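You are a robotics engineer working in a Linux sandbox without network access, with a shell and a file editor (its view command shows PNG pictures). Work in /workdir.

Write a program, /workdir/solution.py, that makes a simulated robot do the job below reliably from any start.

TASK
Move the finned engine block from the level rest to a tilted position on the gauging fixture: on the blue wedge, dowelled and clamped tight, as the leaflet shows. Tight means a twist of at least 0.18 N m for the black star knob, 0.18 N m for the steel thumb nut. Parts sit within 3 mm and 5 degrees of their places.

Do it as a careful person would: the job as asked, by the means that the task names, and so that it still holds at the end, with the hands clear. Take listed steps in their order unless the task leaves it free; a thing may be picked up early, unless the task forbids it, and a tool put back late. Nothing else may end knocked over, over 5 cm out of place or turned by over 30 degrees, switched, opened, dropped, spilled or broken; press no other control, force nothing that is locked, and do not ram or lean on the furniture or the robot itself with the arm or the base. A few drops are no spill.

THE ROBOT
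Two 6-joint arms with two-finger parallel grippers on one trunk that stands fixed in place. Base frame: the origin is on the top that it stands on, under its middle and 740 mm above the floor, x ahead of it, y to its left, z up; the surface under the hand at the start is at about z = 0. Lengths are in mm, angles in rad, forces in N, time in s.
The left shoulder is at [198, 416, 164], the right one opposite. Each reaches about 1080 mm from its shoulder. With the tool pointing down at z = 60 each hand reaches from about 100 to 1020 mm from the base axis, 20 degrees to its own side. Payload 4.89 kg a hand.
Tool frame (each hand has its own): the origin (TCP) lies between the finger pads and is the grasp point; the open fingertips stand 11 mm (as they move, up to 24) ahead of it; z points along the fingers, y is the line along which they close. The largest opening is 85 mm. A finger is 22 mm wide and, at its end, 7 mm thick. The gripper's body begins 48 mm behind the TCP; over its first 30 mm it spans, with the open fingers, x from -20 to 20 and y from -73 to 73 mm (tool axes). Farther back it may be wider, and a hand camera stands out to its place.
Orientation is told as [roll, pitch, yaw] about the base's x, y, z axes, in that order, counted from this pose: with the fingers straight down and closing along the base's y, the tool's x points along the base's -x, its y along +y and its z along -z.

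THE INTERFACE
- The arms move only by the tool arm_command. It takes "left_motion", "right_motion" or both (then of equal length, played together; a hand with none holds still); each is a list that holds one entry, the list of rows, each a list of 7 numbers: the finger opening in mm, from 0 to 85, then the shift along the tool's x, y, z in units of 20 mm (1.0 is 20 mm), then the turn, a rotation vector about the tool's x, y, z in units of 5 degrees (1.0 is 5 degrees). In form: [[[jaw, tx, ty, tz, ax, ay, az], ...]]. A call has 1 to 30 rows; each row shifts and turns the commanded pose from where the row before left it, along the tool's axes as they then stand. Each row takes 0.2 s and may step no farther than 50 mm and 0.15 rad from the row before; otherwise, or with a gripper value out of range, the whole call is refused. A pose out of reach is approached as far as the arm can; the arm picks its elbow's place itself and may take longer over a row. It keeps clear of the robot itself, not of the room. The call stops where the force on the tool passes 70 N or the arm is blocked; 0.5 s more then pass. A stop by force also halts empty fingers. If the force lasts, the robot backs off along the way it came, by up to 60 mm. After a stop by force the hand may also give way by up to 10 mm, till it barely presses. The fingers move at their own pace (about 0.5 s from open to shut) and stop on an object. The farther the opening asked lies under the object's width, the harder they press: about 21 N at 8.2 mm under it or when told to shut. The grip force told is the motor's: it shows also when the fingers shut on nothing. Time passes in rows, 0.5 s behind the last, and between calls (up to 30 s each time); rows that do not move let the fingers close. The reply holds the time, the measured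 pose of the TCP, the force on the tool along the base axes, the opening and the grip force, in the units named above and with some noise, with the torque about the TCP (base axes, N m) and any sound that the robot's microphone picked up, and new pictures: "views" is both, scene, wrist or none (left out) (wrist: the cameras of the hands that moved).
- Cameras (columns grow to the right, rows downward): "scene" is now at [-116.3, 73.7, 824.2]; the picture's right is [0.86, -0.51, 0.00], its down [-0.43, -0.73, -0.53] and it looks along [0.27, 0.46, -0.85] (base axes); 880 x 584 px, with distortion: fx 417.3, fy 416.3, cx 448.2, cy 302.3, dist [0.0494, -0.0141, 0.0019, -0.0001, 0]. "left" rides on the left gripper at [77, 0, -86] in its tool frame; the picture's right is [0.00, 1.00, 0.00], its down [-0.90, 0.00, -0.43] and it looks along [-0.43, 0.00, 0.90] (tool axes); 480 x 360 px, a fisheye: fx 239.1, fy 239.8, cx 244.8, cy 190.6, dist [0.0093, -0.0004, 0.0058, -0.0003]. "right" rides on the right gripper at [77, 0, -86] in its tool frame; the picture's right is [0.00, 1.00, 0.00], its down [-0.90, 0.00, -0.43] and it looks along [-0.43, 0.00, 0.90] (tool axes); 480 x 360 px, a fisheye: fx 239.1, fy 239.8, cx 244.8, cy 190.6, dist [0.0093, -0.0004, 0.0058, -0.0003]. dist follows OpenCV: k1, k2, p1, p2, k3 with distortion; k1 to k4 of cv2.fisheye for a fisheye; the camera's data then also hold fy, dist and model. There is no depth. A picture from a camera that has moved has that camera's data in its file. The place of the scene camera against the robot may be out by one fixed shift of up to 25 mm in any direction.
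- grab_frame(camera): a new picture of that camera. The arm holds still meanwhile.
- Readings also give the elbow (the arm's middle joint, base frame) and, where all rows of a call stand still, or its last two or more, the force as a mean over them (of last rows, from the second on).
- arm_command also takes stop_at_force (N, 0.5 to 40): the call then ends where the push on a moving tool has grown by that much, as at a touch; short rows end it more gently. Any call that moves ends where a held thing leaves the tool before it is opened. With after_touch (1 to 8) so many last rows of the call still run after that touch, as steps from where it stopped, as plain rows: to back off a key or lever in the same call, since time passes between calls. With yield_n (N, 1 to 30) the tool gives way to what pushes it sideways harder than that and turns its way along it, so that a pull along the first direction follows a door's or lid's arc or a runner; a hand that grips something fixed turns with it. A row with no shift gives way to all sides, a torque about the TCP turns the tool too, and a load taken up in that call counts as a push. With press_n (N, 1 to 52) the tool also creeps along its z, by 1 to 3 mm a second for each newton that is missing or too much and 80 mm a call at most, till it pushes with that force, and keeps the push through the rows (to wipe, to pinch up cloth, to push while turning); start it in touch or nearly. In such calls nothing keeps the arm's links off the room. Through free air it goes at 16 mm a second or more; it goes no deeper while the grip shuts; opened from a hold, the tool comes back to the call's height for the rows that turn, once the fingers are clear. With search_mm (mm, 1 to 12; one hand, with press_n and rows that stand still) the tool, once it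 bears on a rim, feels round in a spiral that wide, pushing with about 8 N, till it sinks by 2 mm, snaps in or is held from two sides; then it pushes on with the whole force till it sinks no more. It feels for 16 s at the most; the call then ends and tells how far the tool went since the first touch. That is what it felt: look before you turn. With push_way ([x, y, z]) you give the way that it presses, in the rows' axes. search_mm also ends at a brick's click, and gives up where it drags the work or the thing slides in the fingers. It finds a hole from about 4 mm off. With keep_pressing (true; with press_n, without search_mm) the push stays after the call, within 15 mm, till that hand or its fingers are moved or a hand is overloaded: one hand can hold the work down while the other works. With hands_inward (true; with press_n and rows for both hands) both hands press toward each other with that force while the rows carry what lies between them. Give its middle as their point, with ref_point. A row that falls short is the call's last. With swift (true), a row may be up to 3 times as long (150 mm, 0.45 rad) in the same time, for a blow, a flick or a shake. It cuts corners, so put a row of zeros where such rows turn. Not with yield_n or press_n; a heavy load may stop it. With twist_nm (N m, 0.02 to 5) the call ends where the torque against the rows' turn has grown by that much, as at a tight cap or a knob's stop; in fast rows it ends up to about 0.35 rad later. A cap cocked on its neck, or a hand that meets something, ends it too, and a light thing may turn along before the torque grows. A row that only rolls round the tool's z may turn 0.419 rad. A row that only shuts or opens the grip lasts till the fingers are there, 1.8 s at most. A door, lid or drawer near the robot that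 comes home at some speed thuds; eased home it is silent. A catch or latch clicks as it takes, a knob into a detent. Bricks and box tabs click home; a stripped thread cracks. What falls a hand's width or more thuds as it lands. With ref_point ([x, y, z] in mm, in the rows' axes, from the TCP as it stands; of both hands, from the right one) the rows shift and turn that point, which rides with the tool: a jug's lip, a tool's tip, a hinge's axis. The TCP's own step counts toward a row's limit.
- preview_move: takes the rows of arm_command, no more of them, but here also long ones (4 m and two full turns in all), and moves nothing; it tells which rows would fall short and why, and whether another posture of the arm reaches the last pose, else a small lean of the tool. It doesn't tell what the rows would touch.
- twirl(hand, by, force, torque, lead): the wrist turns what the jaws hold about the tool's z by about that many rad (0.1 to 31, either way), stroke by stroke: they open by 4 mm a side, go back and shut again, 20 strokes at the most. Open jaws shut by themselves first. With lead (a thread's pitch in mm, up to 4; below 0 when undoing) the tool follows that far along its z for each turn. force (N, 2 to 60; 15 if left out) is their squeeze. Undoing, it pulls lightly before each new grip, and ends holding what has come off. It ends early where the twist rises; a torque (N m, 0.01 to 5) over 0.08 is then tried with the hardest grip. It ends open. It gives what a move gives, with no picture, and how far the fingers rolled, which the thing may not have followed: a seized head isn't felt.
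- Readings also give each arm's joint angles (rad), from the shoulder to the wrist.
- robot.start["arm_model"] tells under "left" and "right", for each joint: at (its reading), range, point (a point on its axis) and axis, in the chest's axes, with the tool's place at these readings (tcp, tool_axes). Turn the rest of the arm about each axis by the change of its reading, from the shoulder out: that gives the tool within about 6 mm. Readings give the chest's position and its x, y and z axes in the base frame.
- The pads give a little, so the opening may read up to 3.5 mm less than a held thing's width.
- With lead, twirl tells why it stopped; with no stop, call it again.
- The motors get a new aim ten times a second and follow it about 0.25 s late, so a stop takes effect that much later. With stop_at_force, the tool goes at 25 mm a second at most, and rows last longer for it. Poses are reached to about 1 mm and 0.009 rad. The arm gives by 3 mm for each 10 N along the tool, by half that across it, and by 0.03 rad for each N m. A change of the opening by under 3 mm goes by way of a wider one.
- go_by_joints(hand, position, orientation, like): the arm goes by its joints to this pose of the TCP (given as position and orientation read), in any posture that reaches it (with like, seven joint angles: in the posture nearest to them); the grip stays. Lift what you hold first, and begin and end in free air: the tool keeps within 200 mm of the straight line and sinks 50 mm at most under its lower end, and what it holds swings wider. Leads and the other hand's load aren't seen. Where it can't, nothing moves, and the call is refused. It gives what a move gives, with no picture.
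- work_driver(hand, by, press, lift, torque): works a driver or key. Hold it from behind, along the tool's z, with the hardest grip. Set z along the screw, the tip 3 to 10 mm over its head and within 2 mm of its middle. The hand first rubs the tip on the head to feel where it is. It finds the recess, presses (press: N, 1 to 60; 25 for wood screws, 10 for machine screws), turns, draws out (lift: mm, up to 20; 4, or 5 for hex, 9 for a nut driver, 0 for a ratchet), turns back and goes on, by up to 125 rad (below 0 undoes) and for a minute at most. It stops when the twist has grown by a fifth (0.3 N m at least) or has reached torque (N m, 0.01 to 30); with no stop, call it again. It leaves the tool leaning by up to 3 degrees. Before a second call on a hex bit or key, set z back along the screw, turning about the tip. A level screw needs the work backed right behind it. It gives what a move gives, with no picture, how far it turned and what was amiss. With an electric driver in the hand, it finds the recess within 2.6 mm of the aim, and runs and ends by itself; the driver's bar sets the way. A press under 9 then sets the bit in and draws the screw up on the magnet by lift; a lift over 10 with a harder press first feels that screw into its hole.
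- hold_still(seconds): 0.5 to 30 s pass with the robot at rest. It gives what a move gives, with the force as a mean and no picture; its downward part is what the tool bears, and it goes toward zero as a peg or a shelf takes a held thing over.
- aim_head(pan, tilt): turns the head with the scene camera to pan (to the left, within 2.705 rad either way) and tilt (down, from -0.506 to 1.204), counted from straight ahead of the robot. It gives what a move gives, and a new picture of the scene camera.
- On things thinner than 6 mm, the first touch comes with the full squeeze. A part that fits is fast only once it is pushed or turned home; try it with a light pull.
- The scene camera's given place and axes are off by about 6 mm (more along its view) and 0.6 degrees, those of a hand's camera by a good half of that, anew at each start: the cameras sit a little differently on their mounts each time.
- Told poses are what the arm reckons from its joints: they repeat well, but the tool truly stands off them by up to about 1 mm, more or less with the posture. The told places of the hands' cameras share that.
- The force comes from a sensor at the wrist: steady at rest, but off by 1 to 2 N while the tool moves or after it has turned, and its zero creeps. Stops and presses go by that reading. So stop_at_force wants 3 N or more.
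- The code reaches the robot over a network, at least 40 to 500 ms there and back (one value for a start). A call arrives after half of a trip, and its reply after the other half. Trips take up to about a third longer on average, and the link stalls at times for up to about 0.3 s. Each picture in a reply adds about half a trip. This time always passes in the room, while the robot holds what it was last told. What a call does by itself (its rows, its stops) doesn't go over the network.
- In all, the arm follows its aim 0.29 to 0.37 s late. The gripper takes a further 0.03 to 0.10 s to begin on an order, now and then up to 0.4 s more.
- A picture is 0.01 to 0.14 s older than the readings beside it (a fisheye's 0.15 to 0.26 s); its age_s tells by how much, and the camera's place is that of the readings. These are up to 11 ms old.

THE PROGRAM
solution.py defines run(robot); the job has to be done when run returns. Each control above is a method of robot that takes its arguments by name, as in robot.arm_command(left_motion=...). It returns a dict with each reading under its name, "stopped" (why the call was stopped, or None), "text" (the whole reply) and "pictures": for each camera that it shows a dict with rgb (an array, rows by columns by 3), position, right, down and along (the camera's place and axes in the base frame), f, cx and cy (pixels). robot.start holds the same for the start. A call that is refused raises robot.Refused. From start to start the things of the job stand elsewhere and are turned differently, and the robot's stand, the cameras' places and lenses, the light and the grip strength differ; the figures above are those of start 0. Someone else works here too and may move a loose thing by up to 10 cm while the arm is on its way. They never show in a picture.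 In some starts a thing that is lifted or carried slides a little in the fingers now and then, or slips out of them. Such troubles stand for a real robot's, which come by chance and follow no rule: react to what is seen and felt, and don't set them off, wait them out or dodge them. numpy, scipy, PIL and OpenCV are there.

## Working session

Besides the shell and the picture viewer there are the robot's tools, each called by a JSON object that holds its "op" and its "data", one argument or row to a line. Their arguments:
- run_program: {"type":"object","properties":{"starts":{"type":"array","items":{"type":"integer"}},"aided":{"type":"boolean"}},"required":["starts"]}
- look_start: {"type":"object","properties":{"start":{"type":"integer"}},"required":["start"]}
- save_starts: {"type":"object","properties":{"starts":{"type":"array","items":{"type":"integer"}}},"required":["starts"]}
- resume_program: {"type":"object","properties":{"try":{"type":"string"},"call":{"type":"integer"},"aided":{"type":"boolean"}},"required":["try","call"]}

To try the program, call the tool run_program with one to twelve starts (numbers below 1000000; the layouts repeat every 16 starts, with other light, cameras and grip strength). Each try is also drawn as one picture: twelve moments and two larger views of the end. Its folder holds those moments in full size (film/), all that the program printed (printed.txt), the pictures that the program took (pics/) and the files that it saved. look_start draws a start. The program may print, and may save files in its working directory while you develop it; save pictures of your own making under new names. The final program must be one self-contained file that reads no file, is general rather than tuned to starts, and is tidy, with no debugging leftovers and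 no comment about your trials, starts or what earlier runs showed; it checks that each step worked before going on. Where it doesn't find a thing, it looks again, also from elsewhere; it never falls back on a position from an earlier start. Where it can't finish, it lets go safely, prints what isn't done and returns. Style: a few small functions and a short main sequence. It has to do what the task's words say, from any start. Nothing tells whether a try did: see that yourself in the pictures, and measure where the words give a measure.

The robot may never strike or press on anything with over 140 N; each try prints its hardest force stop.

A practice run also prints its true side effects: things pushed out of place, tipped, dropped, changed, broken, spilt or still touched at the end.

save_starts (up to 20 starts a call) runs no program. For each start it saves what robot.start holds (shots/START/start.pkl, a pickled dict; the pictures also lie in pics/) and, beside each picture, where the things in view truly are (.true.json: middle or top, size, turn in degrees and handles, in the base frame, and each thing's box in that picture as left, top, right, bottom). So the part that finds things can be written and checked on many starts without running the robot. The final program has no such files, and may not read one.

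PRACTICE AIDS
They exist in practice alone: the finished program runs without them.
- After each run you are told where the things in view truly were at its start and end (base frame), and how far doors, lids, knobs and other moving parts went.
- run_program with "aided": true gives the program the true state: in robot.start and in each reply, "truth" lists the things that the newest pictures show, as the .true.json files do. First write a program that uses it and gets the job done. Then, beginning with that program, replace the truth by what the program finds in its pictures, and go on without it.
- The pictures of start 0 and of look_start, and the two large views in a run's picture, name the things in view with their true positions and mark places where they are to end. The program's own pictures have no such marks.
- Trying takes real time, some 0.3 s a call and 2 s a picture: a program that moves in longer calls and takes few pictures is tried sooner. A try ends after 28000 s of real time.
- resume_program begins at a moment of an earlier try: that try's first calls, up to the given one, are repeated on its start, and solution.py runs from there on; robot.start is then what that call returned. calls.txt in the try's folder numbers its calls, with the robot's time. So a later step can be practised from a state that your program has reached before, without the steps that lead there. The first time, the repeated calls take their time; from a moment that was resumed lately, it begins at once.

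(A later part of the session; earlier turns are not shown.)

```bash
cd /workdir && cat src/e_find.py src/f_bench.py
```

```text
# ---------------------------------------------------------------- finding things

CELL = 4
CELLS = np.stack(np.meshgrid(np.arange(-80.0, 800, CELL), np.arange(-480.0, 1240, CELL), 0, indexing="ij"), -1)[:, :, 0]
CEILING = np.clip(90 + 1.4 * (CELLS[..., 0] - 260), 90, 280)
WALL = 400
TINTS = np.array([[0.1, 0.08], [0.3, -0.5], [-0.11, 0.49], [0.78, 0.04]])
FEET = np.array([SHOULDER[:2], SHOULDER[:2] * [1, -1], HEAD_POLE[0][0, :2]])
FROM_FEET = (norm(CELLS[..., None, :2] - FEET, axis=-1) - (85, 120, 130)).min(-1)


class Clues:
    """What one picture shows that is neither bare bench nor a thing already recognised."""

    def __init__(self, view, bench_tint):
        tint = view.tint - bench_tint
        self.view, self.grain, self.open = view, view.grain.copy(), view.free > 0
        self.bare = self.open & (norm(tint, axis=2) < 0.06) & (abs(view.grain) < 0.2)
        self.colour = np.where(self.bare, -1, norm(tint[:, :, None] - TINTS, axis=3).argmin(2))

    def silhouette(self, shape, pose):
        mask = np.zeros_like(self.view.free)
        for corners in shape.corners:
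            rim = put(pose, np.linspace(corners, corners[:, None], 7).reshape(-1, 3) if len(corners) < 9 else corners)
            cv2.fillConvexPoly(mask, cv2.convexHull(self.view.project(rim).round().astype(np.int32)), 1)
        return mask

    def strike_out(self, shape, pose):
        mask = cv2.dilate(self.silhouette(shape, pose), np.ones((5, 5), np.uint8)) > 0
        self.grain[mask], self.open[mask] = 0, False

    def see_through(self, shape, pose):
        """Strike out only the edges and the plain top of a thing that others may stand on."""
        silhouette, brightness = self.silhouette(shape, pose), self.view.image.mean(2)
        inside = silhouette * self.view.free > 0
        if inside.any():
            self.colour[inside & (abs(brightness - np.median(brightness[inside])) < 0.2) & (abs(self.grain) < 0.2)] = -1
        mask = cv2.morphologyEx(silhouette, cv2.MORPH_GRADIENT, np.ones((5, 5), np.uint8))
        for pixel in self.view.outline(shape, pose)[1].round().astype(int):
            cv2.circle(mask, pixel, 3, 1, -1)
        self.grain[mask > 0], self.open[mask > 0] = 0, False

    def agreement(self, shape, pose, shifts):
        """How well the picture's edges run along the shape's, for each small shift of it."""
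        outline = self.view.outline(shape, pose)
        points, pixels, normals, weights = (column[::len(outline[0]) // 80 + 1] for column in outline)
        points = put(pose, points)
        slopes = self.view.project((points + np.eye(3)[:, None]).reshape(-1, 3)).reshape(3, -1) - pixels.ravel()
        moved = pixels + (shifts @ slopes).reshape(len(shifts), -1, 2)
        along = (sample(self.grain, moved) @ (weights * (normals @ [1, -1j]) ** 2)).real
        return along / np.maximum(sample(self.open, moved) @ weights, max(0.75 * weights.sum(), 8))


def commonest_tint(views):
    tints = np.vstack([view.tint[view.free > 0][::20] for view in views])
    middle = np.median(tints, 0)
    for _ in range(10):
        middle = tints[norm(tints - middle, axis=1) < 0.07].mean(0)
    return middle


def carve(clues):
    """How high things may stand over each cell: up to where some picture shows bare bench behind."""
    heights, taken = 0 * CEILING, CEILING > 0
    for z in range(4, 280, 8):
        for clue in clues:
            taken[taken] = ~sample(clue.bare, clue.view.project(np.float32(CELLS[taken] + z * UP)))
        taken &= z < CEILING
        heights[taken] = z + 4
    return heights


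def walled(heights):
    """Add a wall along the far end of the bare bench."""
    end = CELLS[(heights == 0).sum(1) > 60, 0, 0].max(initial=600)
    return np.where(CELLS[..., 0] > end + 8, WALL, heights)


def vote(clues, points, colours):
    """For a map of points, the share of the pictures that show something of these colours there."""
    seen = ayes = 0
    for clue in clues:
        pixels = clue.view.project(np.float32(points.reshape(-1, 3)))
        counts = sample(clue.open, pixels)
        seen, ayes = seen + counts, ayes + (counts & np.isin(sample(clue.colour, pixels), colours))
    return np.float32(ayes / np.maximum(seen, 1)).reshape(points.shape[:2])


def steepest(clues, point, count=4):
    """The pictures that show a point from the steepest."""
    clues = [clue for clue in clues if sample(clue.view.free, clue.view.project(point + ring(25, 0, corners=4))).all()]
    return sorted(clues, key=lambda clue: angle(clue.view.camera()[:3, 3] - point, UP))[:count]


def search(shape, attitudes, spots, clues):
    """For each patch of the spots and each attitude, the best score and pose; the best of all first."""
    found = []
    while len(spots):
        close = norm(spots - spots[0], axis=1) < min(norm(clue.view.camera()[:3, 3] - spots[0]) for clue in clues) / 4
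        patch, spots, middle = spots[close], spots[~close], spots[close].mean(0)
        near = steepest(clues, middle)
        for attitude in attitudes if near else ():
            scores = sum(clue.agreement(shape, frame(*middle) @ attitude, patch - middle) for clue in near) / max(len(near), 2)
            found.append((scores.max(), frame(*patch[scores.argmax()]) @ attitude))
    return sorted(found, key=lambda one: -one[0])


def tilts(degrees):
    return [frame(rx=degrees * np.cos(way), ry=degrees * np.sin(way)) for way in np.arange(8) * np.pi / 4]


def around(point, reach, step, lifts=(0,)):
    offsets = np.arange(-reach, reach + 1, step)
    return point + np.stack(np.meshgrid(offsets, offsets, lifts), -1).reshape(-1, 3)


def find_oblong(inside, outside, length, width):
    """The pose, up to a half turn, of the oblong that best covers `inside` and has `outside` round it."""
    size, best = int(norm(inside.shape)), (-np.inf, None)
    box = np.array([length, width]) // CELL // 2 * 2 + 1
    for yaw in np.arange(0, 180, 1.5):
        place = frame(*np.array(inside.shape) / 2, rz=yaw) @ frame(-size / 2, -size / 2)
        within, without = (cv2.warpAffine(np.float32(mask.T), place[:2, [0, 1, 3]], (size, size), flags=cv2.WARP_INVERSE_MAP)
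                           for mask in (inside, outside))
        rim = cv2.boxFilter(without, -1, box + 8, normalize=False) - cv2.boxFilter(without, -1, box, normalize=False)
        _, score, _, at = cv2.minMaxLoc(2 * cv2.blur(within, box) + rim / np.float32(np.prod(box + 8) - np.prod(box)))
        if score > best[0]:
            best = score, frame(*CELLS[0, 0] + CELL * (place @ frame(*at))[:3, 3], rz=yaw)
    return best[1]


def find_large(kind, oblong_pose, views, clues, **how):
    """Fit a large thing whose outline is roughly known; returns its pose and the share of its edges found."""
    attitudes = [frame(rz=numbers(oblong_pose)[5] + half + turn) @ resting(kind.shape) for half in (0, 180) for turn in (-2, 0, 2)]
    rough = search(kind.shape, attitudes, around(oblong_pose[:3, 3], 16, 2), clues)
    if not rough:
        raise Trouble(f"the {kind.name} is not in view")
    return fit(kind.shape, rough[0][1], views, (5, 5, 0.5, 0.1, 0.1, 1), reaches=(8, 6, 4, 3, 2, 1.5), **how)


def small_places(clues, ground):
    """The cells away from the bench's near edge, the robot's feet and things far larger than a part."""
    busy = np.uint8(cv2.blur(vote(clues, ground + 8 * UP, range(len(TINTS))), (3, 3)) > 0.4)
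    large = cv2.dilate(cv2.erode(busy, np.ones((39, 39), np.uint8)), np.ones((43, 43), np.uint8))
    return (large == 0) & (FROM_FEET > 15) & (CELLS[..., 0] > -10)


def standing(kind, rest, clues, ground, allowed):
    """Search the allowed cells that have the part's colour, for a part that rests on the ground so."""
    votes = vote(clues, ground + UP * min(25, centre(kind.shape, rest)[2]), [kind.colour])
    spots = ground[allowed & (cv2.blur(votes, (int(kind.core / CELL),) * 2) > 0.55)]
    if kind.core < 20:
        spots = (spots[:, None] + around(0, 1, 2)).reshape(-1, 3)
    yaws = kind.spins if abs(rest[2, 2]) > 0.99 else range(0, 360, 10 if kind.core < 20 else 6)
    return search(kind.looks(rest), [frame(rz=yaw) @ rest for yaw in yaws], spots, clues)


def tilted(kind, starts, clues):
    """Search on from poses on the ground, for a part that leans on something."""
    found = []
    for _, pose in starts:
        middle = centre(kind.shape, pose)
        attitudes = [wobble @ frame(*-middle) @ pose for wobble in [EYE, *tilts(11), *tilts(22)]]
        spots = around(middle, *((15, 3) if kind.core > 20 else (8, 2)), (-6, -2, 2, 6, 10))
        found += [(score - kind.doubt() / 2, pose) for score, pose in search(kind.looks(pose), attitudes, spots, clues)]
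    return sorted(found, key=lambda one: -one[0])


def find_part(kind, clues, ground, allowed, unlikely, may_lean):
    """For the few likeliest places of a part, its poses there: one for each way to rest, and perhaps a leaning one."""
    found, starts = [standing(kind, rest, clues, ground, allowed) for rest in kind.rests], []
    if may_lean:
        propped = [standing(kind, resting(kind.shape, ry=tilt), clues, ground, allowed) for tilt in kind.props]
        starts = found[0][:8 if kind.core > 20 else 1] + [ones[0] for ones in found[1:] + propped if ones]
    found.append(tilted(kind, starts, clues))
    middles = np.array([centre(kind.shape, pose) for ones in found for _, pose in ones]).reshape(-1, 3)
    scores = np.array([score for ones in found for score, _ in ones]) - unlikely(middles)
    least = scores.max(initial=-np.inf) - 0.18
    for _ in range(4):
        if (scores > least).any():
            middle = middles[scores.argmax()]
            scores[norm(middles - middle, axis=1) < 25] = -np.inf
            *level, leaning = [[pose for _, pose in ones if norm(centre(kind.shape, pose) - middle) < 25][:1] for ones in found]
            yield sum(level, []) or leaning, leaning


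class Relief:
    """Things of unknown shape, given by how high they stand over each cell."""

    solids = ()

    def __init__(self, heights):
        coarse = cv2.dilate(np.where((heights > 0) & (FROM_FEET > 20), heights, -1.0), np.ones((3, 3)))[::2, ::2]
        self.gaps = distance_transform_edt(coarse[..., None] < np.arange(0, WALL, 2 * CELL), sampling=2 * CELL)

    def distance(self, points, within):
        return map_coordinates(self.gaps, (points - CELLS[0, 0]).T / (2 * CELL), order=1, mode="nearest").clip(0, within)


def footprints(things, margin):
    """Which cells lie under the things or within the margin of that."""
    mask = np.zeros(CEILING.shape, np.uint8)
    for shape, pose in things:
        corners = (put(pose, np.vstack(shape.corners)) - CELLS[0, 0]) / CELL
        cv2.fillConvexPoly(mask, cv2.convexHull(corners[:, 1::-1].round().astype(np.int32)), 1)
    return cv2.distanceTransform(1 - mask, cv2.DIST_L2, 5) * CELL <= margin


# ---------------------------------------------------------------- what is known of the bench

LOOKOUTS = [(190, 930), (400, 950), (450, 720), (260, 740), (380, 500), (380, 300), (280, 120), (430, 0), (320, -200)]


class Bench:
    """The two hands, the job's parts in the leaflet's order, and what else stands about."""

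    def __init__(self, robot):
        self.left, self.right = Hand(robot, "left"), Hand(robot, "right")
        self.left.other, self.right.other = self.right, self.left
        self.fixture, self.leaflet = Part(FIXTURE, fitted=True), Part(LEAFLET, fitted=True)
        wedge = Part(WEDGE, self.fixture, frame(z=PLATE_TOP))
        self.job = [wedge, Part(NUT, self.fixture, frame(STUD_X, 0, PLATE_TOP + 8)),
                    *(Part(DOWEL, wedge, FACE @ frame(x, 0, -12)) for x in (-DOWEL_X, DOWEL_X)),
                    Part(BLOCK, wedge, FACE), Part(DISC, wedge, FACE @ frame(z=73)), Part(KNOB, wedge, FACE @ frame(z=88))]
        self.parts = [self.fixture, self.leaflet, Part(RED_WEDGE), Part(HOLDER), *self.job]
        self.heights, self.relief, self.tint = CEILING, Relief(CEILING), None
        self.surveys, self.doubted, self.tried, self.drop = 0, [], [], None

    def things(self, *without):
        """The (shape, pose) of all that stands about, the unknown things first."""
        standing = [part for part in self.parts if part.pose is not None and part.held is None and part not in without]
        return [(self.relief, EYE), *((part.kind.shape, part.pose) for part in standing)]

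    def seat(self, part):
        return part.pose if part.support is None else self.seat(part.support) @ part.seat

    def on_seat(self, part):
        """The poses that a part may have if it has got onto its seat."""
        return [self.seat(part) @ frame(z=z) for z in {0, part.kind.thread}]

    def in_reach(self, part, points):
        """Which points the arm can swing round to once the parts that go on before this one are on."""
        things = [(other.kind.shape, self.seat(other)) for other in self.job[:self.job.index(part)]]
        return self.left.housing_gap(np.array([frame(*point + 60 * UP) @ DOWN for point in points]), things) > 4

    def best_way(self, poses, scores, opening, load=None):
        """The index of the best of the poses to which the left hand finds a way; None if there is none."""
        for best in np.argsort(-scores)[:12]:
            if np.isfinite(scores[best]) and self.left.route(poses[best], opening, self.things(), load) is not None:
                return best

    def travel(self, hand, goal, load=None):
        """Go there in short legs, as the hand drifts over long ones."""
        path = hand.route(goal, hand.opening, self.things(), load)
        log("  travel", hand.side, None if path is None else len(path), numbers(goal @ DOWN))  #D
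        if path is None:
            raise Trouble(f"the {hand.side} hand finds no free way")
        for leg in np.split(path, range(len(path) - 5, 1, -12)[::-1]):
            if not hand.play([*leg, leg[-1]]) or norm((hand.tcp - leg[-1])[:3, 3]) > 10:
                log("  astray", numbers(inv(leg[-1]) @ hand.tcp), hand.joints(), said(hand))  #D
                raise Trouble(f"the {hand.side} hand was stopped on its way: {hand.stopped}")

    def park(self, hand):
        self.travel(hand, hand.mirrored(skeleton(PARKED[None])[0][0]))

    def view(self):
        hand = self.left
        return View(hand.snap(), hand.tcp, hand.opening, np.vstack([hand.balls(), self.right.balls()]))

    def views_from(self, choices):
        """One picture for each choice of (poses, costs), from the cheapest pose that has room."""
        hand, views = self.left, []
        for poses, costs in choices:
            room = np.minimum(*(hand.leeway(poses, opening, self.things()) for opening in (hand.opening, 85)))
            best = self.best_way(poses, np.where(room > 6, np.minimum(room, 15) - costs, -np.inf), hand.opening)
            if best is not None:
                self.travel(hand, poses[best])
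                if hand.jaw < 85:
                    hand.set_jaw(85)
                views.append(self.view())
        if not views:
            raise Trouble("the hand finds no place to look from")
        return views

    def look(self, point, distance, yaws, *without):
        """Pictures of a point, one from about each yaw, with little in the line of sight."""
        slants = [(0, EYE)] + [(degrees / 4, tilt) for degrees in (12, 24, 36, 48) for tilt in tilts(degrees)]
        ways = [(cost + abs(turn) / 10 + back / 10, frame(*point) @ tilt @ frame(z=distance + back, rz=turn))
                for cost, tilt in slants for turn in (0, -20, 20, -45, 45) for back in (0, 60)]
        costs, poses = map(np.array, zip(*ways))
        choices = []
        for tools in (poses @ frame(rz=yaw) @ DOWN for yaw in yaws):
            eyes = (tools @ View.mount)[:, :3, 3]
            blocked = sum(hidden(eyes, spot, self.things(*without)) for spot in point + ring(9, 3, corners=6))
            choices.append((tools, costs + 3 * blocked))
        return self.views_from(choices)

    def sweep(self):
        """Pictures of the whole bench from above, from other places each time."""
        change = (0, 1, -1)[self.surveys % 3]
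        self.surveys += 1
        lookouts = [frame(x + 20 * abs(change), y + 50 * change, 310, ry=25 if x < 330 else 10) @ frame(rz=25 * change) @ DOWN
                    for x, y in LOOKOUTS[::1 if self.left.tcp[1, 3] > 400 else -1]]
        shifts = np.array([frame(x) for x in (0, 60, 120, 180)])
        return self.views_from((shifts @ pose, shifts[:, 0, 3] / 10) for pose in lookouts)

    def find_fixture(self, views):
        """Find the fixture, and by its known shape the camera's true place on the hand."""
        View.mount, self.tint = views[0].told_mount, commonest_tint(views)
        clues = [Clues(view, self.tint) for view in views]
        heights = carve(clues)
        pose, share = find_large(FIXTURE, find_oblong(heights > 0, heights == 0, 406, 126), views, clues, calibrate=True)
        if share > 0.45:
            self.relief = Relief(walled(carve(clues)))
            views = views + self.look(put(pose, np.array([[60, 0, PLATE_TOP]]))[0], 130, (-135, -45, 45, 135))
            pose, share = fit(FIXTURE.shape, pose, views, (5, 5, 0.5, 0.1, 0.1, 1), reaches=(12, 8, 6, 4, 3, 2, 1.5, 1.5), calibrate=True)
        log("fixture %.2f" % share, numbers(pose), "mount", numbers(inv(views[0].told_mount) @ View.mount), len(views))  #D
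        if share < 0.5:
            raise Trouble("the fixture is not found")
        self.fixture.pose = pose

    def floors(self):
        """What loose parts may lie on, besides the bench."""
        return [part for part in (self.fixture, self.job[0]) if part.fitted]

    def clues(self, views, *without):
        """What the pictures show besides the things whose places are known."""
        clues = [Clues(view, self.tint) for view in views]
        for clue in clues:
            for floor in self.floors():
                clue.see_through(floor.kind.shape, floor.pose)
            for thing in self.things(*self.floors(), *without)[1:]:
                clue.strike_out(*thing)
        return clues

    def ground(self):
        """The cells, raised where they lie on the fixture or on the foot of the wedge."""
        ground = CELLS.copy()
        for level, part in product((PLATE_TOP, PAD_TOP), self.floors()):
            points = put(inv(part.pose), CELLS.reshape(-1, 3) + (level - 2) * UP)
            ground[part.kind.shape.distance(points, 1).reshape(CEILING.shape) == 0, 2] = level
        return ground

    def unlikely(self, points):
        """How unlikely a missing part's middle is at each point: far off, inside a floor, or where one was sought in vain."""
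        far = norm(points - self.fixture.pose[:3, 3], axis=1) - 550 if self.drop is None else norm((points - self.drop)[:, :2], axis=1) - 100
        buried = sum(floor.kind.shape.distance(put(inv(floor.pose), points), 9) < 3.5 for floor in self.floors())
        return np.clip(far / 2000, 0, 0.2) + 0.5 * buried + 0.12 * sum(norm(points - other, axis=1) < 25 for other in self.doubted)

    def weigh(self, part, clues, guesses, leaning=()):
        """The share of the part's edges that the pictures show at best near the guesses, its pose then, and the guesses."""
        near = [clue.view for clue in steepest(clues, guesses[0][:3, 3])] if guesses else []
        pose, share = part.kind.settle(guesses, leaning, near, self.things(part)) if near else (None, 0)
        return share, pose, guesses

    def seek(self, part, clues, allowed, may_lean):
        """Search the allowed cells for a part; tells of the best place what `weigh` does."""
        places = find_part(part.kind, clues, self.ground(), allowed, self.unlikely, may_lean)
        found = [self.weigh(part, clues, *guesses) for guesses in places]
        found = [(share - self.unlikely(centre(part.kind.shape, pose)[None])[0], pose, guesses) for share, pose, guesses in found if share]
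        log("   sought", part.kind.name, ["%.2f (%d,%d)" % (one[0], *one[1][:2, 3]) for one in found])  #D
        return max(found, key=lambda one: one[0], default=(0, None, []))

    def map_the_rest(self):
        """Keep as things of unknown shape only what is not a known one."""
        self.heights = np.where(footprints(self.things()[1:], 32) & (self.heights < WALL), 0, self.heights)
        self.relief = Relief(cv2.morphologyEx(self.heights, cv2.MORPH_OPEN, np.ones((3, 3))))

    def take_stock(self, views):
        """Find the things that are not yet fitted: where they were, else anywhere, the plainest first."""
        show("stock", views, FIXTURE, self.fixture.pose, state=[(p.pose, p.guesses, p.fitted) for p in self.parts], tint=self.tint, drop=self.drop, doubted=self.doubted)  #D
        clues = [Clues(view, self.tint) for view in views]
        self.heights = heights = walled(carve(clues))
        tall = (heights > 60) & (norm(CELLS - self.fixture.pose[:3, 3], axis=2) < 480) & (heights < WALL)
        pose, share = find_large(LEAFLET, find_oblong(tall, heights == 0, 200, 426), views, clues)
        self.leaflet.pose = pose if share > 0.5 else None
        loose = sorted((part for part in self.parts if not part.fitted), key=lambda part: PLAINEST.index(part.kind))
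        earlier = [self.weigh(part, clues, part.guesses, [part.pose][:part.pose is not None]) for part in loose]
        for part, (share, pose, _) in zip(loose, earlier):
            part.pose = pose if share > 0.6 else None
        clues = self.clues(views)
        allowed = small_places(clues, self.ground()) & (np.roll(heights, -6, 0) < WALL) & (heights < WALL)
        for part, before in zip(loose, earlier):
            if part.pose is None:
                share, part.pose, part.guesses = max(before, self.seek(part, clues, allowed, part.kind.core > 20), key=lambda one: one[0])
                log("  found", part.kind.name, "%.2f (%.2f)" % (share, before[0]), len(part.guesses), None if part.pose is None else told(part.kind, part.pose))  #D
                if share < 0.2:
                    part.pose = None
                for clue in clues if share > 0.3 else ():
                    clue.strike_out(part.kind.shape, part.pose)
        self.map_the_rest()

    def survey(self):
        views = self.sweep()
        if self.fixture.pose is None:
            self.find_fixture(views)
        self.take_stock(views)

    def measure(self, part, views):
        """The share of the part's edges that near pictures show, and its pose; if it isn't plain at its guesses, search round."""
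        pose, share = part.kind.settle(part.guesses, [part.pose], views, self.things(part))
        if share < 0.6:
            log("  unsure %.2f" % share, told(part.kind, pose))  #D
            near = norm((CELLS - centre(part.kind.shape, part.pose))[..., :2], axis=2) < 140
            other, there, guesses = self.seek(part, self.clues(views, part), near, True)
            if other > share and (other > max(share + 0.05, 0.5) or norm((there - pose)[:3, 3]) < 10):
                share, pose, part.guesses = other, there, guesses
        return share, pose

    def inspect(self, part):
        """Measure a part from two sides, where it was last seen or else at its seat."""
        kind = part.kind
        if part.pose is None:
            part.pose, part.guesses = self.seat(part), self.on_seat(part)
        for _ in range(3):
            point = centre(kind.shape, part.pose)
            views = self.look(point, 130 if kind.core > 20 else 80, (-50, 50), part)
            before = dict(guesses=part.guesses, last=part.pose, things=self.things(part), state=[(p.pose, p.guesses, p.fitted) for p in self.parts], tint=self.tint, drop=self.drop, doubted=self.doubted)  #D
            share, pose = self.measure(part, views)
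            show("inspect", views, kind, pose, **before)  #D
            log("inspect", kind.name, "%.2f" % share, told(kind, pose), "seat", numbers(inv(self.seat(part)) @ pose), now(self.left))  #D
            if share < 0.35:
                break
            part.pose = pose
            if norm(centre(kind.shape, pose) - point) < 25:
                return self.map_the_rest()
        self.doubted.append(point)
        part.pose, part.guesses = None, self.on_seat(part)
        raise Trouble(f"the {kind.name} is not where it was expected")
```

```bash
cd /workdir && cat src/g_skills.py src/h_main.py
```

```text
# ---------------------------------------------------------------- taking and leaving parts

SPREAD, BACK_OFF, HOVER = 16, 50, 15


@dataclass
class Place:
    """Poses in which a part may be left, and how far it is slid into them against `up`."""
    poses: np.ndarray
    up: np.ndarray
    sink: float
    is_seat: bool = False

    def allows(self, grips):
        """Only a part that is held from above can be measured well enough for its seat."""
        return (grips[..., 2, 2] < -0.78) | (not self.is_seat)


def seat_for(bench, part):
    seat = bench.seat(part)
    return Place(seat @ np.array(ROUND if part.kind.thread else part.kind.turns), seat[:3, 2], part.kind.sink, True)


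def free_spots(bench, part):
    """A few points on the bare bench, the roomiest and nearest to the fixture first."""
    lattice = np.s_[70::10, ::10]
    points = CELLS[lattice].reshape(-1, 3)
    merits = np.minimum(gaps_at(points + 8 * UP, bench.things(part)), FROM_FEET[lattice].ravel() - 50)
    merits -= 0.1 * norm(points - bench.fixture.pose[:3, 3], axis=1) + 1000 * ~bench.in_reach(part, points + (-25, 25, 0))
    for _ in range(4):
        if merits.max() > -500:
            best = points[merits.argmax()]
            merits[norm(points - best, axis=1) < 100] = -np.inf
            yield best


def rests_for(bench, part):
    """Places on the bare bench: for the part standing upright, then for its other stages, where it can be righted later."""
    kind, things, places = part.kind, bench.things(part), []
    righting = np.array([turn @ grip for turn in HALF_TURN for _, grip in kind.grips[kind.width] if grip[2, 2] < -0.3])
    for rest, spot in product(kind.stages or kind.rests, free_spots(bench, part)):
        poses = frame(*spot) @ np.array(ROUND[::2]) @ rest
        poses = poses[room_gap(carried(poses, kind.shape.balls(EYE)), things) > 20]
        if abs(rest[2, 2]) < 0.9:
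            if not kind.stages:
                poses = poses[np.isfinite(roominess(bench.left, kind.width, poses[:, None] @ righting, things, 50 * UP)).any(1)]
            poses = np.concatenate([poses @ turn for turn in HALF_TURN])
        places.append(Place(poses, UP, 20))
    return places


def roominess(hand, width, tools, things, lift):
    """How good each of an array of tool poses is to take or leave a part in; -inf where there is no room."""
    poses, wide = tools.reshape(-1, 4, 4), width + SPREAD
    scores = -0.3 * abs(np.nan_to_num(joints_for(poses)[:, 5]))
    for moved, opening in ((poses, width), (poses, wide), (poses @ frame(z=-BACK_OFF), wide), (shifted(poses, lift), width)):
        left = np.isfinite(scores)
        room = hand.leeway(moved[left], opening, things)
        scores[left] += np.where(room > 1, np.minimum(room, 12) / 4, -np.inf)
    return scores.reshape(tools.shape[:-2])


def way_out(bench, part):
    """How a part is lifted clear: along its seat's axis if it is on that, else straight up."""
    seat = bench.seat(part)
    offset = (inv(seat) @ part.pose)[:3]
    on_axis = norm(offset[:2, 3]) < 8 and abs(offset[2, 2]) > 0.95
    return seat[:3, 2] * max(part.kind.sink + HOVER - offset[2, 3], 20) if on_axis else 50 * UP


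def choose_grip(bench, part, places):
    """A grip, if any, by which the part can be taken and left at the first place that allows it; its width; the part's turn."""
    hand, kind, things = bench.left, part.kind, bench.things(part)
    turned, choices = part.pose @ np.array(kind.turns), []
    for width, listed in kind.grips.items():
        costs, grips = map(np.array, zip(*listed))
        tools = turned[:, None] @ grips
        taking = roominess(hand, width, tools, things, way_out(bench, part)) - costs
        for tool in bench.tried:
            taking -= 5 * (norm((tools - tool) * [30, 30, 30, 1], axis=(2, 3)) < 10)
        choices.append((width, grips, tools, taking))
    for place, (width, grips, tools, taking) in product(places, choices):
        usable, leaving = np.isfinite(taking).any(0) & place.allows(grips), np.full(len(grips), -np.inf)
        scores = roominess(hand, width, place.poses[:, None] @ grips[usable], things, place.up * (place.sink + HOVER))
        leaving[usable] = scores.max(0, initial=-np.inf)
        best = bench.best_way(tools.reshape(-1, 4, 4) @ frame(z=-BACK_OFF), (taking + leaving).ravel(), width + SPREAD)
        if best is not None:
            turn, grip = divmod(best, len(grips))
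            log("grip", kind.name, "seat" if place.is_seat else "rest%.0f" % angle(place.poses[0][:3, 2], UP), "w%.0f take %.1f leave %.1f lean %.0f" % (width, taking[turn, grip], leaving[grip], angle(grips[grip][:3, 2], -UP)), usable.sum())  #D
            return grips[grip], width, turned[turn]


def take(bench, part, grip, width, pose):
    """Look once more from just before the part, close the fingers on it and lift it."""
    hand, kind, lift = bench.left, part.kind, way_out(bench, part)
    hand.set_jaw(width + SPREAD)
    bench.travel(hand, pose @ grip @ frame(z=-BACK_OFF))
    view = bench.view()
    before = pose  #D
    pose, share = fit(kind.looks(pose), pose, [view], (1.5, 1.5, 0.2, 0.1, 0.1, 1), bench.things(part))
    log("take", kind.name, "%.2f" % share, numbers(inv(before) @ pose), now(hand))  #D
    show("take", [view], kind, pose, before=before, things=bench.things(part))  #D
    tool = pose @ grip
    bench.tried.append(tool)
    if share < 0.3:
        raise Trouble(f"the {kind.name} has been moved")
    if not (hand.slide(tool, stop_at_force=10) and hand.slide(tool)):
        raise Trouble(f"the hand met something on its way to the {kind.name}")
    hand.set_jaw(0)
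    log("  shut", numbers(inv(tool) @ hand.tcp), now(hand))  #D
    if abs(hand.opening - width) > 5:
        hand.set_jaw(width + SPREAD)
        bench.doubted.append(centre(kind.shape, pose))
        raise Trouble(f"the fingers missed the {kind.name}")
    part.held = inv(grip @ frame(*numbers(inv(tool) @ hand.tcp) * [1, 0, 1, 0, 1, 0]))
    part.guesses, part.fitted, bench.tried = bench.on_seat(part), False, []
    if not hand.slide(shifted(hand.tcp, lift), 8):
        raise Trouble(f"the {kind.name} did not come along: {hand.stopped}")


def check_hold(bench, part, view, misses):
    """Measure how the part lies in the fingers; tells whether it was seen there.

    It may have sunk, or have swung, which takes plainer proof unless it has struck something. A dowel shows no swing.
    """
    hand, kind, things = bench.left, part.kind, bench.things()
    if not hand.holds():
        raise Trouble(f"the {kind.name} has slipped out of the fingers")
    x, _, z = -UP @ hand.tcp[:3, :3]
    pads = hand.tcp @ frame(z=fingertip(hand.opening) - 11, ry=np.degrees(np.arctan2(x, z)))
    last, views = hand.tcp @ part.held, [view.without(things[1:])]
    results = [fit(kind.looks(last), last, views, (0.4, 0.3, 0.3, 0.3, 0.3, 2), things, pads, (3, 2, 1.5))]
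    for sunk, swung in product((1, 5), [0] if kind is DOWEL else (0, 8, -8)):
        guess = pads @ frame(z=sunk, ry=swung) @ inv(pads) @ last
        pose, share = fit(kind.looks(last), guess, views, (0.4, 0.3, 3, 0.3, 6 if swung else 0.3, 2), things, pads)
        results.append((pose, share - (0.12 + 0.2 * bool(swung)) / (1 + misses)))
    pose, share = max(results, key=lambda one: one[1])
    log("  hold", np.array([one[1] for one in results]), numbers(inv(pads) @ pose @ inv(hand.tcp @ part.held) @ pads), now(hand))  #D
    show("hold", [view], kind, pose, held=part.held, things=bench.things())  #D
    if share > 0.25:
        part.held = inv(hand.tcp) @ pose
    return share > 0.25


def choose_goal(bench, part, places):
    """The first place that the part can be left at as it is held, and a roomy pose there that needs little turning."""
    hand = bench.left
    for place in filter(lambda place: place.allows(part.held), places):
        tools, lift = place.poses @ inv(part.held), place.up * (place.sink + HOVER)
        scores = roominess(hand, hand.opening, tools, bench.things(), lift)
        scores += [3 * is_near(hand.tcp, hover) for hover in shifted(tools, lift)]
        best = bench.best_way(shifted(tools, lift), scores, hand.opening, part.kind.shape.balls(part.held))
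        if best is not None:
            return place, place.poses[best]
    raise Trouble(f"there is no room to leave the {part.kind.name}")


def is_near(pose, other):
    step = numbers(inv(pose) @ other)
    return norm(step[:3]) < 10 and norm(step[3:]) < 5


def lower(hand, part, place, goal):
    """Slide the held part down into its place, feeling for the hole if need be; tells whether it got there."""
    tool, thread = goal @ inv(part.held), part.kind.thread * place.is_seat

    def height():
        return (hand.tcp - tool)[:3, 3] @ place.up - thread

    def miss():  #D
        return np.r_[((hand.tcp @ part.held - goal)[:3, 3]) @ place.poses[0][:3, :3], numbers(inv(goal) @ hand.tcp @ part.held)[3:]]  #D
    for _ in range(2):
        hand.slide(shifted(tool, place.up * (place.sink + 4)), stop_at_force=8)
    log("  over", miss(), now(hand))  #D
    hand.slide(shifted(tool, place.up * (thread - (4 if place.is_seat else 15))), 4, stop_at_force=5)
    log("  touch %.1f" % height(), miss(), now(hand))  #D
    if place.is_seat and hand.holds():
        for _ in range(5):
            before = height()
            hand.press(place.up, 6)
            log("  press %.1f" % height(), miss(), now(hand))  #D
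            if not 1.5 < height() < before - 1.5:
                break
        if height() > 1.5:
            hand.press(place.up, 10, search_mm=4)
            log("  search %.1f" % height(), miss(), now(hand), said(hand))  #D
    return hand.holds() and (-5 < height() < 2.5 or not place.is_seat)


def leave(bench, part, places):
    """Carry the held part to the first of the places that will take it, and let go of it there."""
    hand, kind, misses = bench.left, part.kind, 0
    for _ in range(12):
        view = bench.view()
        sure = check_hold(bench, part, view, misses) and misses < 2
        place, goal = choose_goal(bench, part, [place for place in places if sure or not place.is_seat])
        hover = shifted(goal @ inv(part.held), place.up * (place.sink + HOVER))
        if not is_near(hand.tcp, hover):
            bench.travel(hand, hover, kind.shape.balls(part.held))
            continue
        if place.is_seat:
            support = bench.seat(part.support)
            others = [*bench.things(part.support), (kind.shape, hand.tcp @ part.held)]
            seen, share = fit(part.support.kind.shape, support, [view], (0.9, 0.9, 0.3, 0.03, 0.03, 0.2), others, frame(*goal[:3, 3]), (3, 2, 1.5))
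            log("  local %.2f" % share, numbers(inv(place.poses[0]) @ seen @ inv(support) @ place.poses[0]))  #D
            s2, share = fit(FIXTURE.shape, bench.fixture.pose, [view], (0.9, 0.9, 0.3, 0.03, 0.03, 0.2), [*bench.things(bench.fixture), others[-1]], frame(*goal[:3, 3]), (3, 2, 1.5))  #D
            log("  fixtu %.2f" % share, numbers(inv(place.poses[0]) @ s2 @ inv(bench.fixture.pose) @ place.poses[0]))  #D
            show("local", [view], part.support.kind, seen, things=others)  #D
            goal = seen @ inv(support) @ goal
        if lower(hand, part, place, goal):
            part.pose, part.held, bench.drop = hand.tcp @ part.held, None, None
            part.guesses = [goal @ frame(z=kind.thread * place.is_seat)]
            hand.set_jaw(hand.opening + SPREAD - 4)
            hand.slide(hand.tcp @ frame(z=-BACK_OFF))
            return
        misses += 1
        hand.slide(hover, 8)
    raise Trouble(f"the {kind.name} could not be put down")


def pushes(bench, hand, part):
    """The ways to push a part along with one fingertip, as (merit, opening, first tool pose, shift)."""
    kind, things, middle = part.kind, bench.things(part), centre(part.kind.shape, part.pose)
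    points = put(part.pose, kind.shape.edges[:, :3]) - middle
    slants = np.array([tilt @ turn @ DOWN for tilt in (EYE, *tilts(15), *tilts(30), *tilts(45)) for turn in ROUND[::6]])
    slants[:, 2, 3] = points[:, 2].min() + 3 + abs(slants[:, 2, :2]) @ (11, 3.5)
    for way, length in product(ROUND, (40, 70, 110)):
        ahead, reach = way[:3, 0], points @ way[:3, 0]
        track = middle + np.outer(np.linspace(0, length + reach.max(), 30), ahead)
        end = middle + length * ahead
        merit = min(gaps_at(end[None] + 30 * UP, things)[0], (norm(end[:2] - FEET[0]) - 170) / 2, 50) - length / 20
        if gaps_at(track, things).min() < 3 or end[0] < 60:
            continue
        for opening, side in ((0, 0), (70, -38.5), (70, 38.5)):
            tools = frame(*middle + (reach.min() - 14) * ahead) @ way @ slants @ frame(0, side, -fingertip(opening))
            room = np.minimum(*(hand.leeway(poses, opening, bench.things()) for poses in (tools, tools @ frame(z=-BACK_OFF))))
            for shift in np.outer(np.linspace(0, length + 8, length // 12 + 1)[1:], ahead):
                room[room > 0] = np.minimum(room[room > 0], hand.leeway(shifted(tools[room > 0], shift), opening, things))
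            if room.max() > 0:
                best = np.argmax(np.where(room > 0, np.minimum(room, 5) - 5 * tools[:, 2, 2], -np.inf))
                yield merit + 3 * min(room[best], 5), opening, tools[best], shift


def push_out(bench, part):
    """Push a part that can't be gripped where it lies toward more room, with the hand that does it best."""
    with suppress(Trouble):
        bench.park(bench.left)
    choices = [(*choice, hand) for hand in (bench.left, bench.right) for choice in pushes(bench, hand, part)]
    for merit, opening, tool, shift, hand in sorted(choices, key=lambda choice: -choice[0])[:12]:
        if hand.route(tool @ frame(z=-BACK_OFF), opening, bench.things()) is not None:
            break
    else:
        raise Trouble(f"there is no room to take the {part.kind.name}")
    log("push", hand.side, part.kind.name, len(choices), "%.0f" % merit, opening, numbers(tool @ DOWN), shift)  #D
    hand.set_jaw(opening)
    bench.travel(hand, tool @ frame(z=-BACK_OFF))
    if not hand.slide(tool, stop_at_force=8):
        raise Trouble(f"the hand met something on its way to the {part.kind.name}")
    hand.slide(shifted(tool, shift), 3, stop_at_force=12)
    log("  pushed", (hand.tcp - tool)[:3, 3], now(hand))  #D
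    part.pose = shifted(part.pose, (hand.tcp - tool)[:3, 3] - 8 * unit(shift))
    part.guesses = [part.pose]
    hand.slide(shifted(hand.tcp @ frame(z=-BACK_OFF), -5 * unit(shift)), stop_at_force=15)
    bench.park(bench.right)


def move(bench, part, places):
    """Carry the part to the first of the places that it can be brought to, or else push it where it can be gripped."""
    if choice := choose_grip(bench, part, places):
        take(bench, part, *choice)
        leave(bench, part, places)
    else:
        push_out(bench, part)


def let_go(bench):
    """Set down what is held, open the fingers and draw back."""
    for part in bench.job:
        if part.held is not None and bench.left.holds():
            try:
                return leave(bench, part, rests_for(bench, part))
            except Trouble:
                if bench.left.holds():
                    bench.left.slide(shifted(bench.left.tcp, -bench.left.tcp[2, 3] * UP), 10, stop_at_force=5)
        if part.held is not None:
            part.held, bench.drop = None, bench.left.tcp[:3, 3]
    for hand in (bench.left, bench.right):
        if hand.jaw == 0:
            hand.set_jaw(hand.opening + SPREAD - 4)
        backs = np.array([hand.tcp @ frame(z=-BACK_OFF), shifted(hand.tcp, BACK_OFF * UP)])
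        room = hand.leeway(backs, hand.opening, bench.things())
        if hand.tcp[2, 3] < 250 and room.max() > 0:
            hand.slide(backs[np.argmax(room > 0)], stop_at_force=15)


# ---------------------------------------------------------------- tightening

FINGER_ROOM = 11


class Turner:
    """A hand set along a stud, with the run of yaws over which it has room to turn the part on it clockwise."""

    def __init__(self, hand, kind, seat, things):
        self.hand, self.wide, self.base = hand, kind.width + FINGER_ROOM, seat @ frame(z=kind.finger_height + fingertip(kind.width))
        self.drag, choices, turns = 0, [], np.arange(0, 720, 5)
        for self.offset in (0, 6):
            self.first = 0
            poses = np.array([self.at(turn) for turn in turns])
            free = np.min([hand.leeway(poses, opening, things) for opening in (kind.width, self.wide)], 0) > 1
            entry = np.min([hand.leeway(poses @ frame(z=-back), self.wide, things) for back in (15, 30, BACK_OFF)], 0)
            for start in range(72):
                count = int(np.cumprod(free[start:start + 35]).sum())
                if count and entry[start:start + count].max() > 1:
                    way_in = entry[start:start + count].argmax()
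                    roll = abs(joints_for(hand.mirrored(poses[start + count // 2]))[5])
                    choices.append((5 * count - self.offset - roll, self.offset, turns[start], 5 * (count - 1), 5 * way_in))
        _, self.offset, self.first, self.span, self.entry = max(choices, default=(0, 0, 0, 0, 0))

    def at(self, turn, down=0):
        return self.base @ frame(z=-down, rz=-self.first - turn) @ DOWN @ frame(self.offset)

    def open_and_roll(self, turn):
        self.hand.set_jaw(self.wide)
        start = (numbers(inv(self.at(0)) @ self.hand.tcp)[5] + 90) % 360 - 90
        self.hand.play([self.at(step) for step in np.linspace(start, turn, int(abs(turn - start) / 8) + 2)])
        self.hand.slide(self.at(turn))

    def centre(self):
        """Shutting on the part draws the hand toward its middle. The wrist feels some twist, `drag`, from rolling alone."""
        idle = []
        for turn in (self.span, min(self.span, 90), 0):
            self.open_and_roll(turn)
            idle.append(self.hand.twist(self.base))
            self.hand.set_jaw(0)
            aim = self.at(turn)
            log("  centre %.2f idle %.2f" % ((inv(aim) @ self.hand.tcp)[1, 3], idle[-1]), now(self.hand))  #D
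            if not self.hand.holds():
                raise Trouble("the fingers shut on nothing at the stud")
            self.base = shifted(self.base, aim[:3, 1] * (inv(aim) @ self.hand.tcp)[1, 3])
        self.drag = max(idle) - idle[-1]
        self.open_and_roll(0)

    def stroke(self):
        """Shut, turn, open and roll back in one call; tells whether the part turned freely."""
        turns = np.linspace(0, self.span, int(self.span / 23) + 2)
        forth = [self.at(turn, turn / 200) for turn in (*turns, self.span)]
        back = [self.at(turn) for turn in turns[::-1]]
        jaws = [self.wide] + [0] * len(forth) + [self.wide] * len(back)
        start = shifted(self.at(0), (self.hand.tcp - self.at(0))[:3, 3])
        free = self.hand.play([self.at(0), *forth, *back], jaws, start, twist_nm=0.16 + self.drag, swift=True)
        log("  stroke %.2f" % self.hand.twist(self.base), numbers(inv(self.at(0)) @ self.hand.tcp), now(self.hand))  #D
        return free

    def proof(self):
        """Turn on in small steps, till the twist is ample or the fingers have slipped past a corner; the most twist met."""
        self.open_and_roll(0)
        idle, most = self.hand.twist(self.base), -np.inf
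        self.hand.set_jaw(0)
        twists = []  #D
        for turn in range(0, 36, 3):
            self.hand.play([self.at(turn + 3)], start=self.at(turn))
            most = max(most, self.hand.twist(self.base))
            twists.append(self.hand.twist(self.base))  #D
            if most > idle + 0.35:
                break
        self.hand.set_jaw(self.wide)
        log("  proof %.2f %.2f" % (idle, self.hand.twist(self.base)), np.array(twists), now(self.hand))  #D
        idle = max(idle, self.hand.twist(self.base))
        self.open_and_roll(0)
        return most - idle


def tighten(bench, part):
    """Screw the part down and prove its twist; tells whether it is tight."""
    kind, seat = part.kind, bench.seat(part)
    turner = Turner(bench.left, kind, seat, bench.things(part))
    if turner.span < 100:
        bench.park(bench.left)
        turner = max(turner, Turner(bench.right, kind, seat, bench.things(part)), key=lambda one: one.span)
    hand, tight = turner.hand, False
    log("tighten", kind.name, hand.side, turner.offset, turner.first, turner.span, turner.entry)  #D
    if turner.span < 40:
        raise Trouble(f"there is no room to turn the {kind.name}")
    hand.set_jaw(turner.wide)
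    bench.travel(hand, turner.at(turner.entry, -BACK_OFF))
    if not hand.slide(turner.at(turner.entry), stop_at_force=10):
        raise Trouble(f"the hand met something on its way to the {kind.name}")
    turner.centre()
    for _ in range(int(12 * 360 / turner.span)):
        if not turner.stroke():
            twist = turner.proof()
            tight = twist > 0.28 or (twist > 0.21 and turner.proof() > 0.21)
            if tight:
                break
    turner.open_and_roll(turner.entry)
    hand.slide(turner.at(turner.entry, -BACK_OFF))
    part.guesses = bench.on_seat(part)
    if hand is bench.right:
        bench.park(hand)
    return tight


# ---------------------------------------------------------------- the job

def height_over_seat(bench, part):
    """How high the part stands over its seat; infinite if it is not square over it."""
    for seat in seat_for(bench, part).poses:
        offset = numbers(inv(seat) @ part.pose)
        if norm(offset[:2]) < 3 and offset[2] > -5 and norm(offset[3:5]) < 6 and abs(offset[5]) < 8:
            return offset[2]
    return np.inf


def is_beside_wedge(bench, part):
    """Whether the part lies on or beside the wedge's place."""
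    points = put(inv(bench.seat(bench.job[0])) @ part.pose, part.kind.shape.edges[:, :3])
    return WEDGE.shape.distance(points, 99).min() < 45


def in_the_way(bench, loose):
    """A part that has to be set aside first, if any.

    That is one at the wedge's place before its turn, or one that the arm could not swing round to in its turn,
    or else what already keeps the arm from it.
    """
    for part in (part for part in loose if part.pose is not None):
        if is_beside_wedge(bench, part):
            if part is not loose[0]:
                return part
        elif not bench.in_reach(part, [part.pose[:3, 3]])[0]:
            stack = [other for other in bench.job if other.kind in (BLOCK, DISC) and other.pose is not None]
            return next((other for other in stack[::-1] if is_beside_wedge(bench, other)), part)


def install(bench, part):
    """Look at a part, and do what it still needs: carry it toward its seat, or screw it down there."""
    bench.inspect(part)
    height, thread = height_over_seat(bench, part), part.kind.thread
    if height < 3 and (part.tight or not thread):
        part.fitted = True
        log("FITTED", part.kind.name, now(bench.left))  #D
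    elif thread and height < thread + 3:
        part.tight = tighten(bench, part)
    else:
        move(bench, part, [seat_for(bench, part), *rests_for(bench, part)])


def get_ready(bench):
    """Fold the arms up, and look over the bench till all the parts are found."""
    for hand in (bench.right, bench.left):
        hand.fold()
    for _ in range(3):
        try:
            bench.survey()
            if all(part.pose is not None for part in bench.job):
                return
        except Trouble as trouble:
            print(f"Looking again, as {trouble}.")
    if bench.fixture.pose is None:
        raise Trouble("the fixture is not found")


def work(bench):
    """Fit the parts in the leaflet's order; after any trouble, let go and look over the bench anew."""
    troubles = 0
    for _ in range(70):
        loose = [part for part in bench.job if not part.fitted]
        if not loose:
            return
        try:
            if troubles:
                let_go(bench)
                bench.survey()
            if part := in_the_way(bench, loose):
                bench.inspect(part)
                move(bench, part, rests_for(bench, part))
            else:
                install(bench, loose[0])
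            troubles = 0
        except Trouble as trouble:
            log("TROUBLE", trouble, now(bench.left))  #D
            troubles += 1
            if troubles > 7:
                raise
            print(f"Looking again, as {trouble}.")
    raise Trouble("the parts would not go into their places")


def run(robot):
    bench = Bench(robot)
    watch(robot, bench)  #D
    try:
        get_ready(bench)
        work(bench)
        bench.park(bench.left)
        print("The block is set up on the blue wedge, dowelled and clamped tight.")
    except Trouble as trouble:
        print(f"Stopped, as {trouble}. Not done:", ", ".join(part.kind.name for part in bench.job if not part.fitted) or "parking")
        with suppress(Trouble):
            let_go(bench)
            bench.park(bench.left)
```

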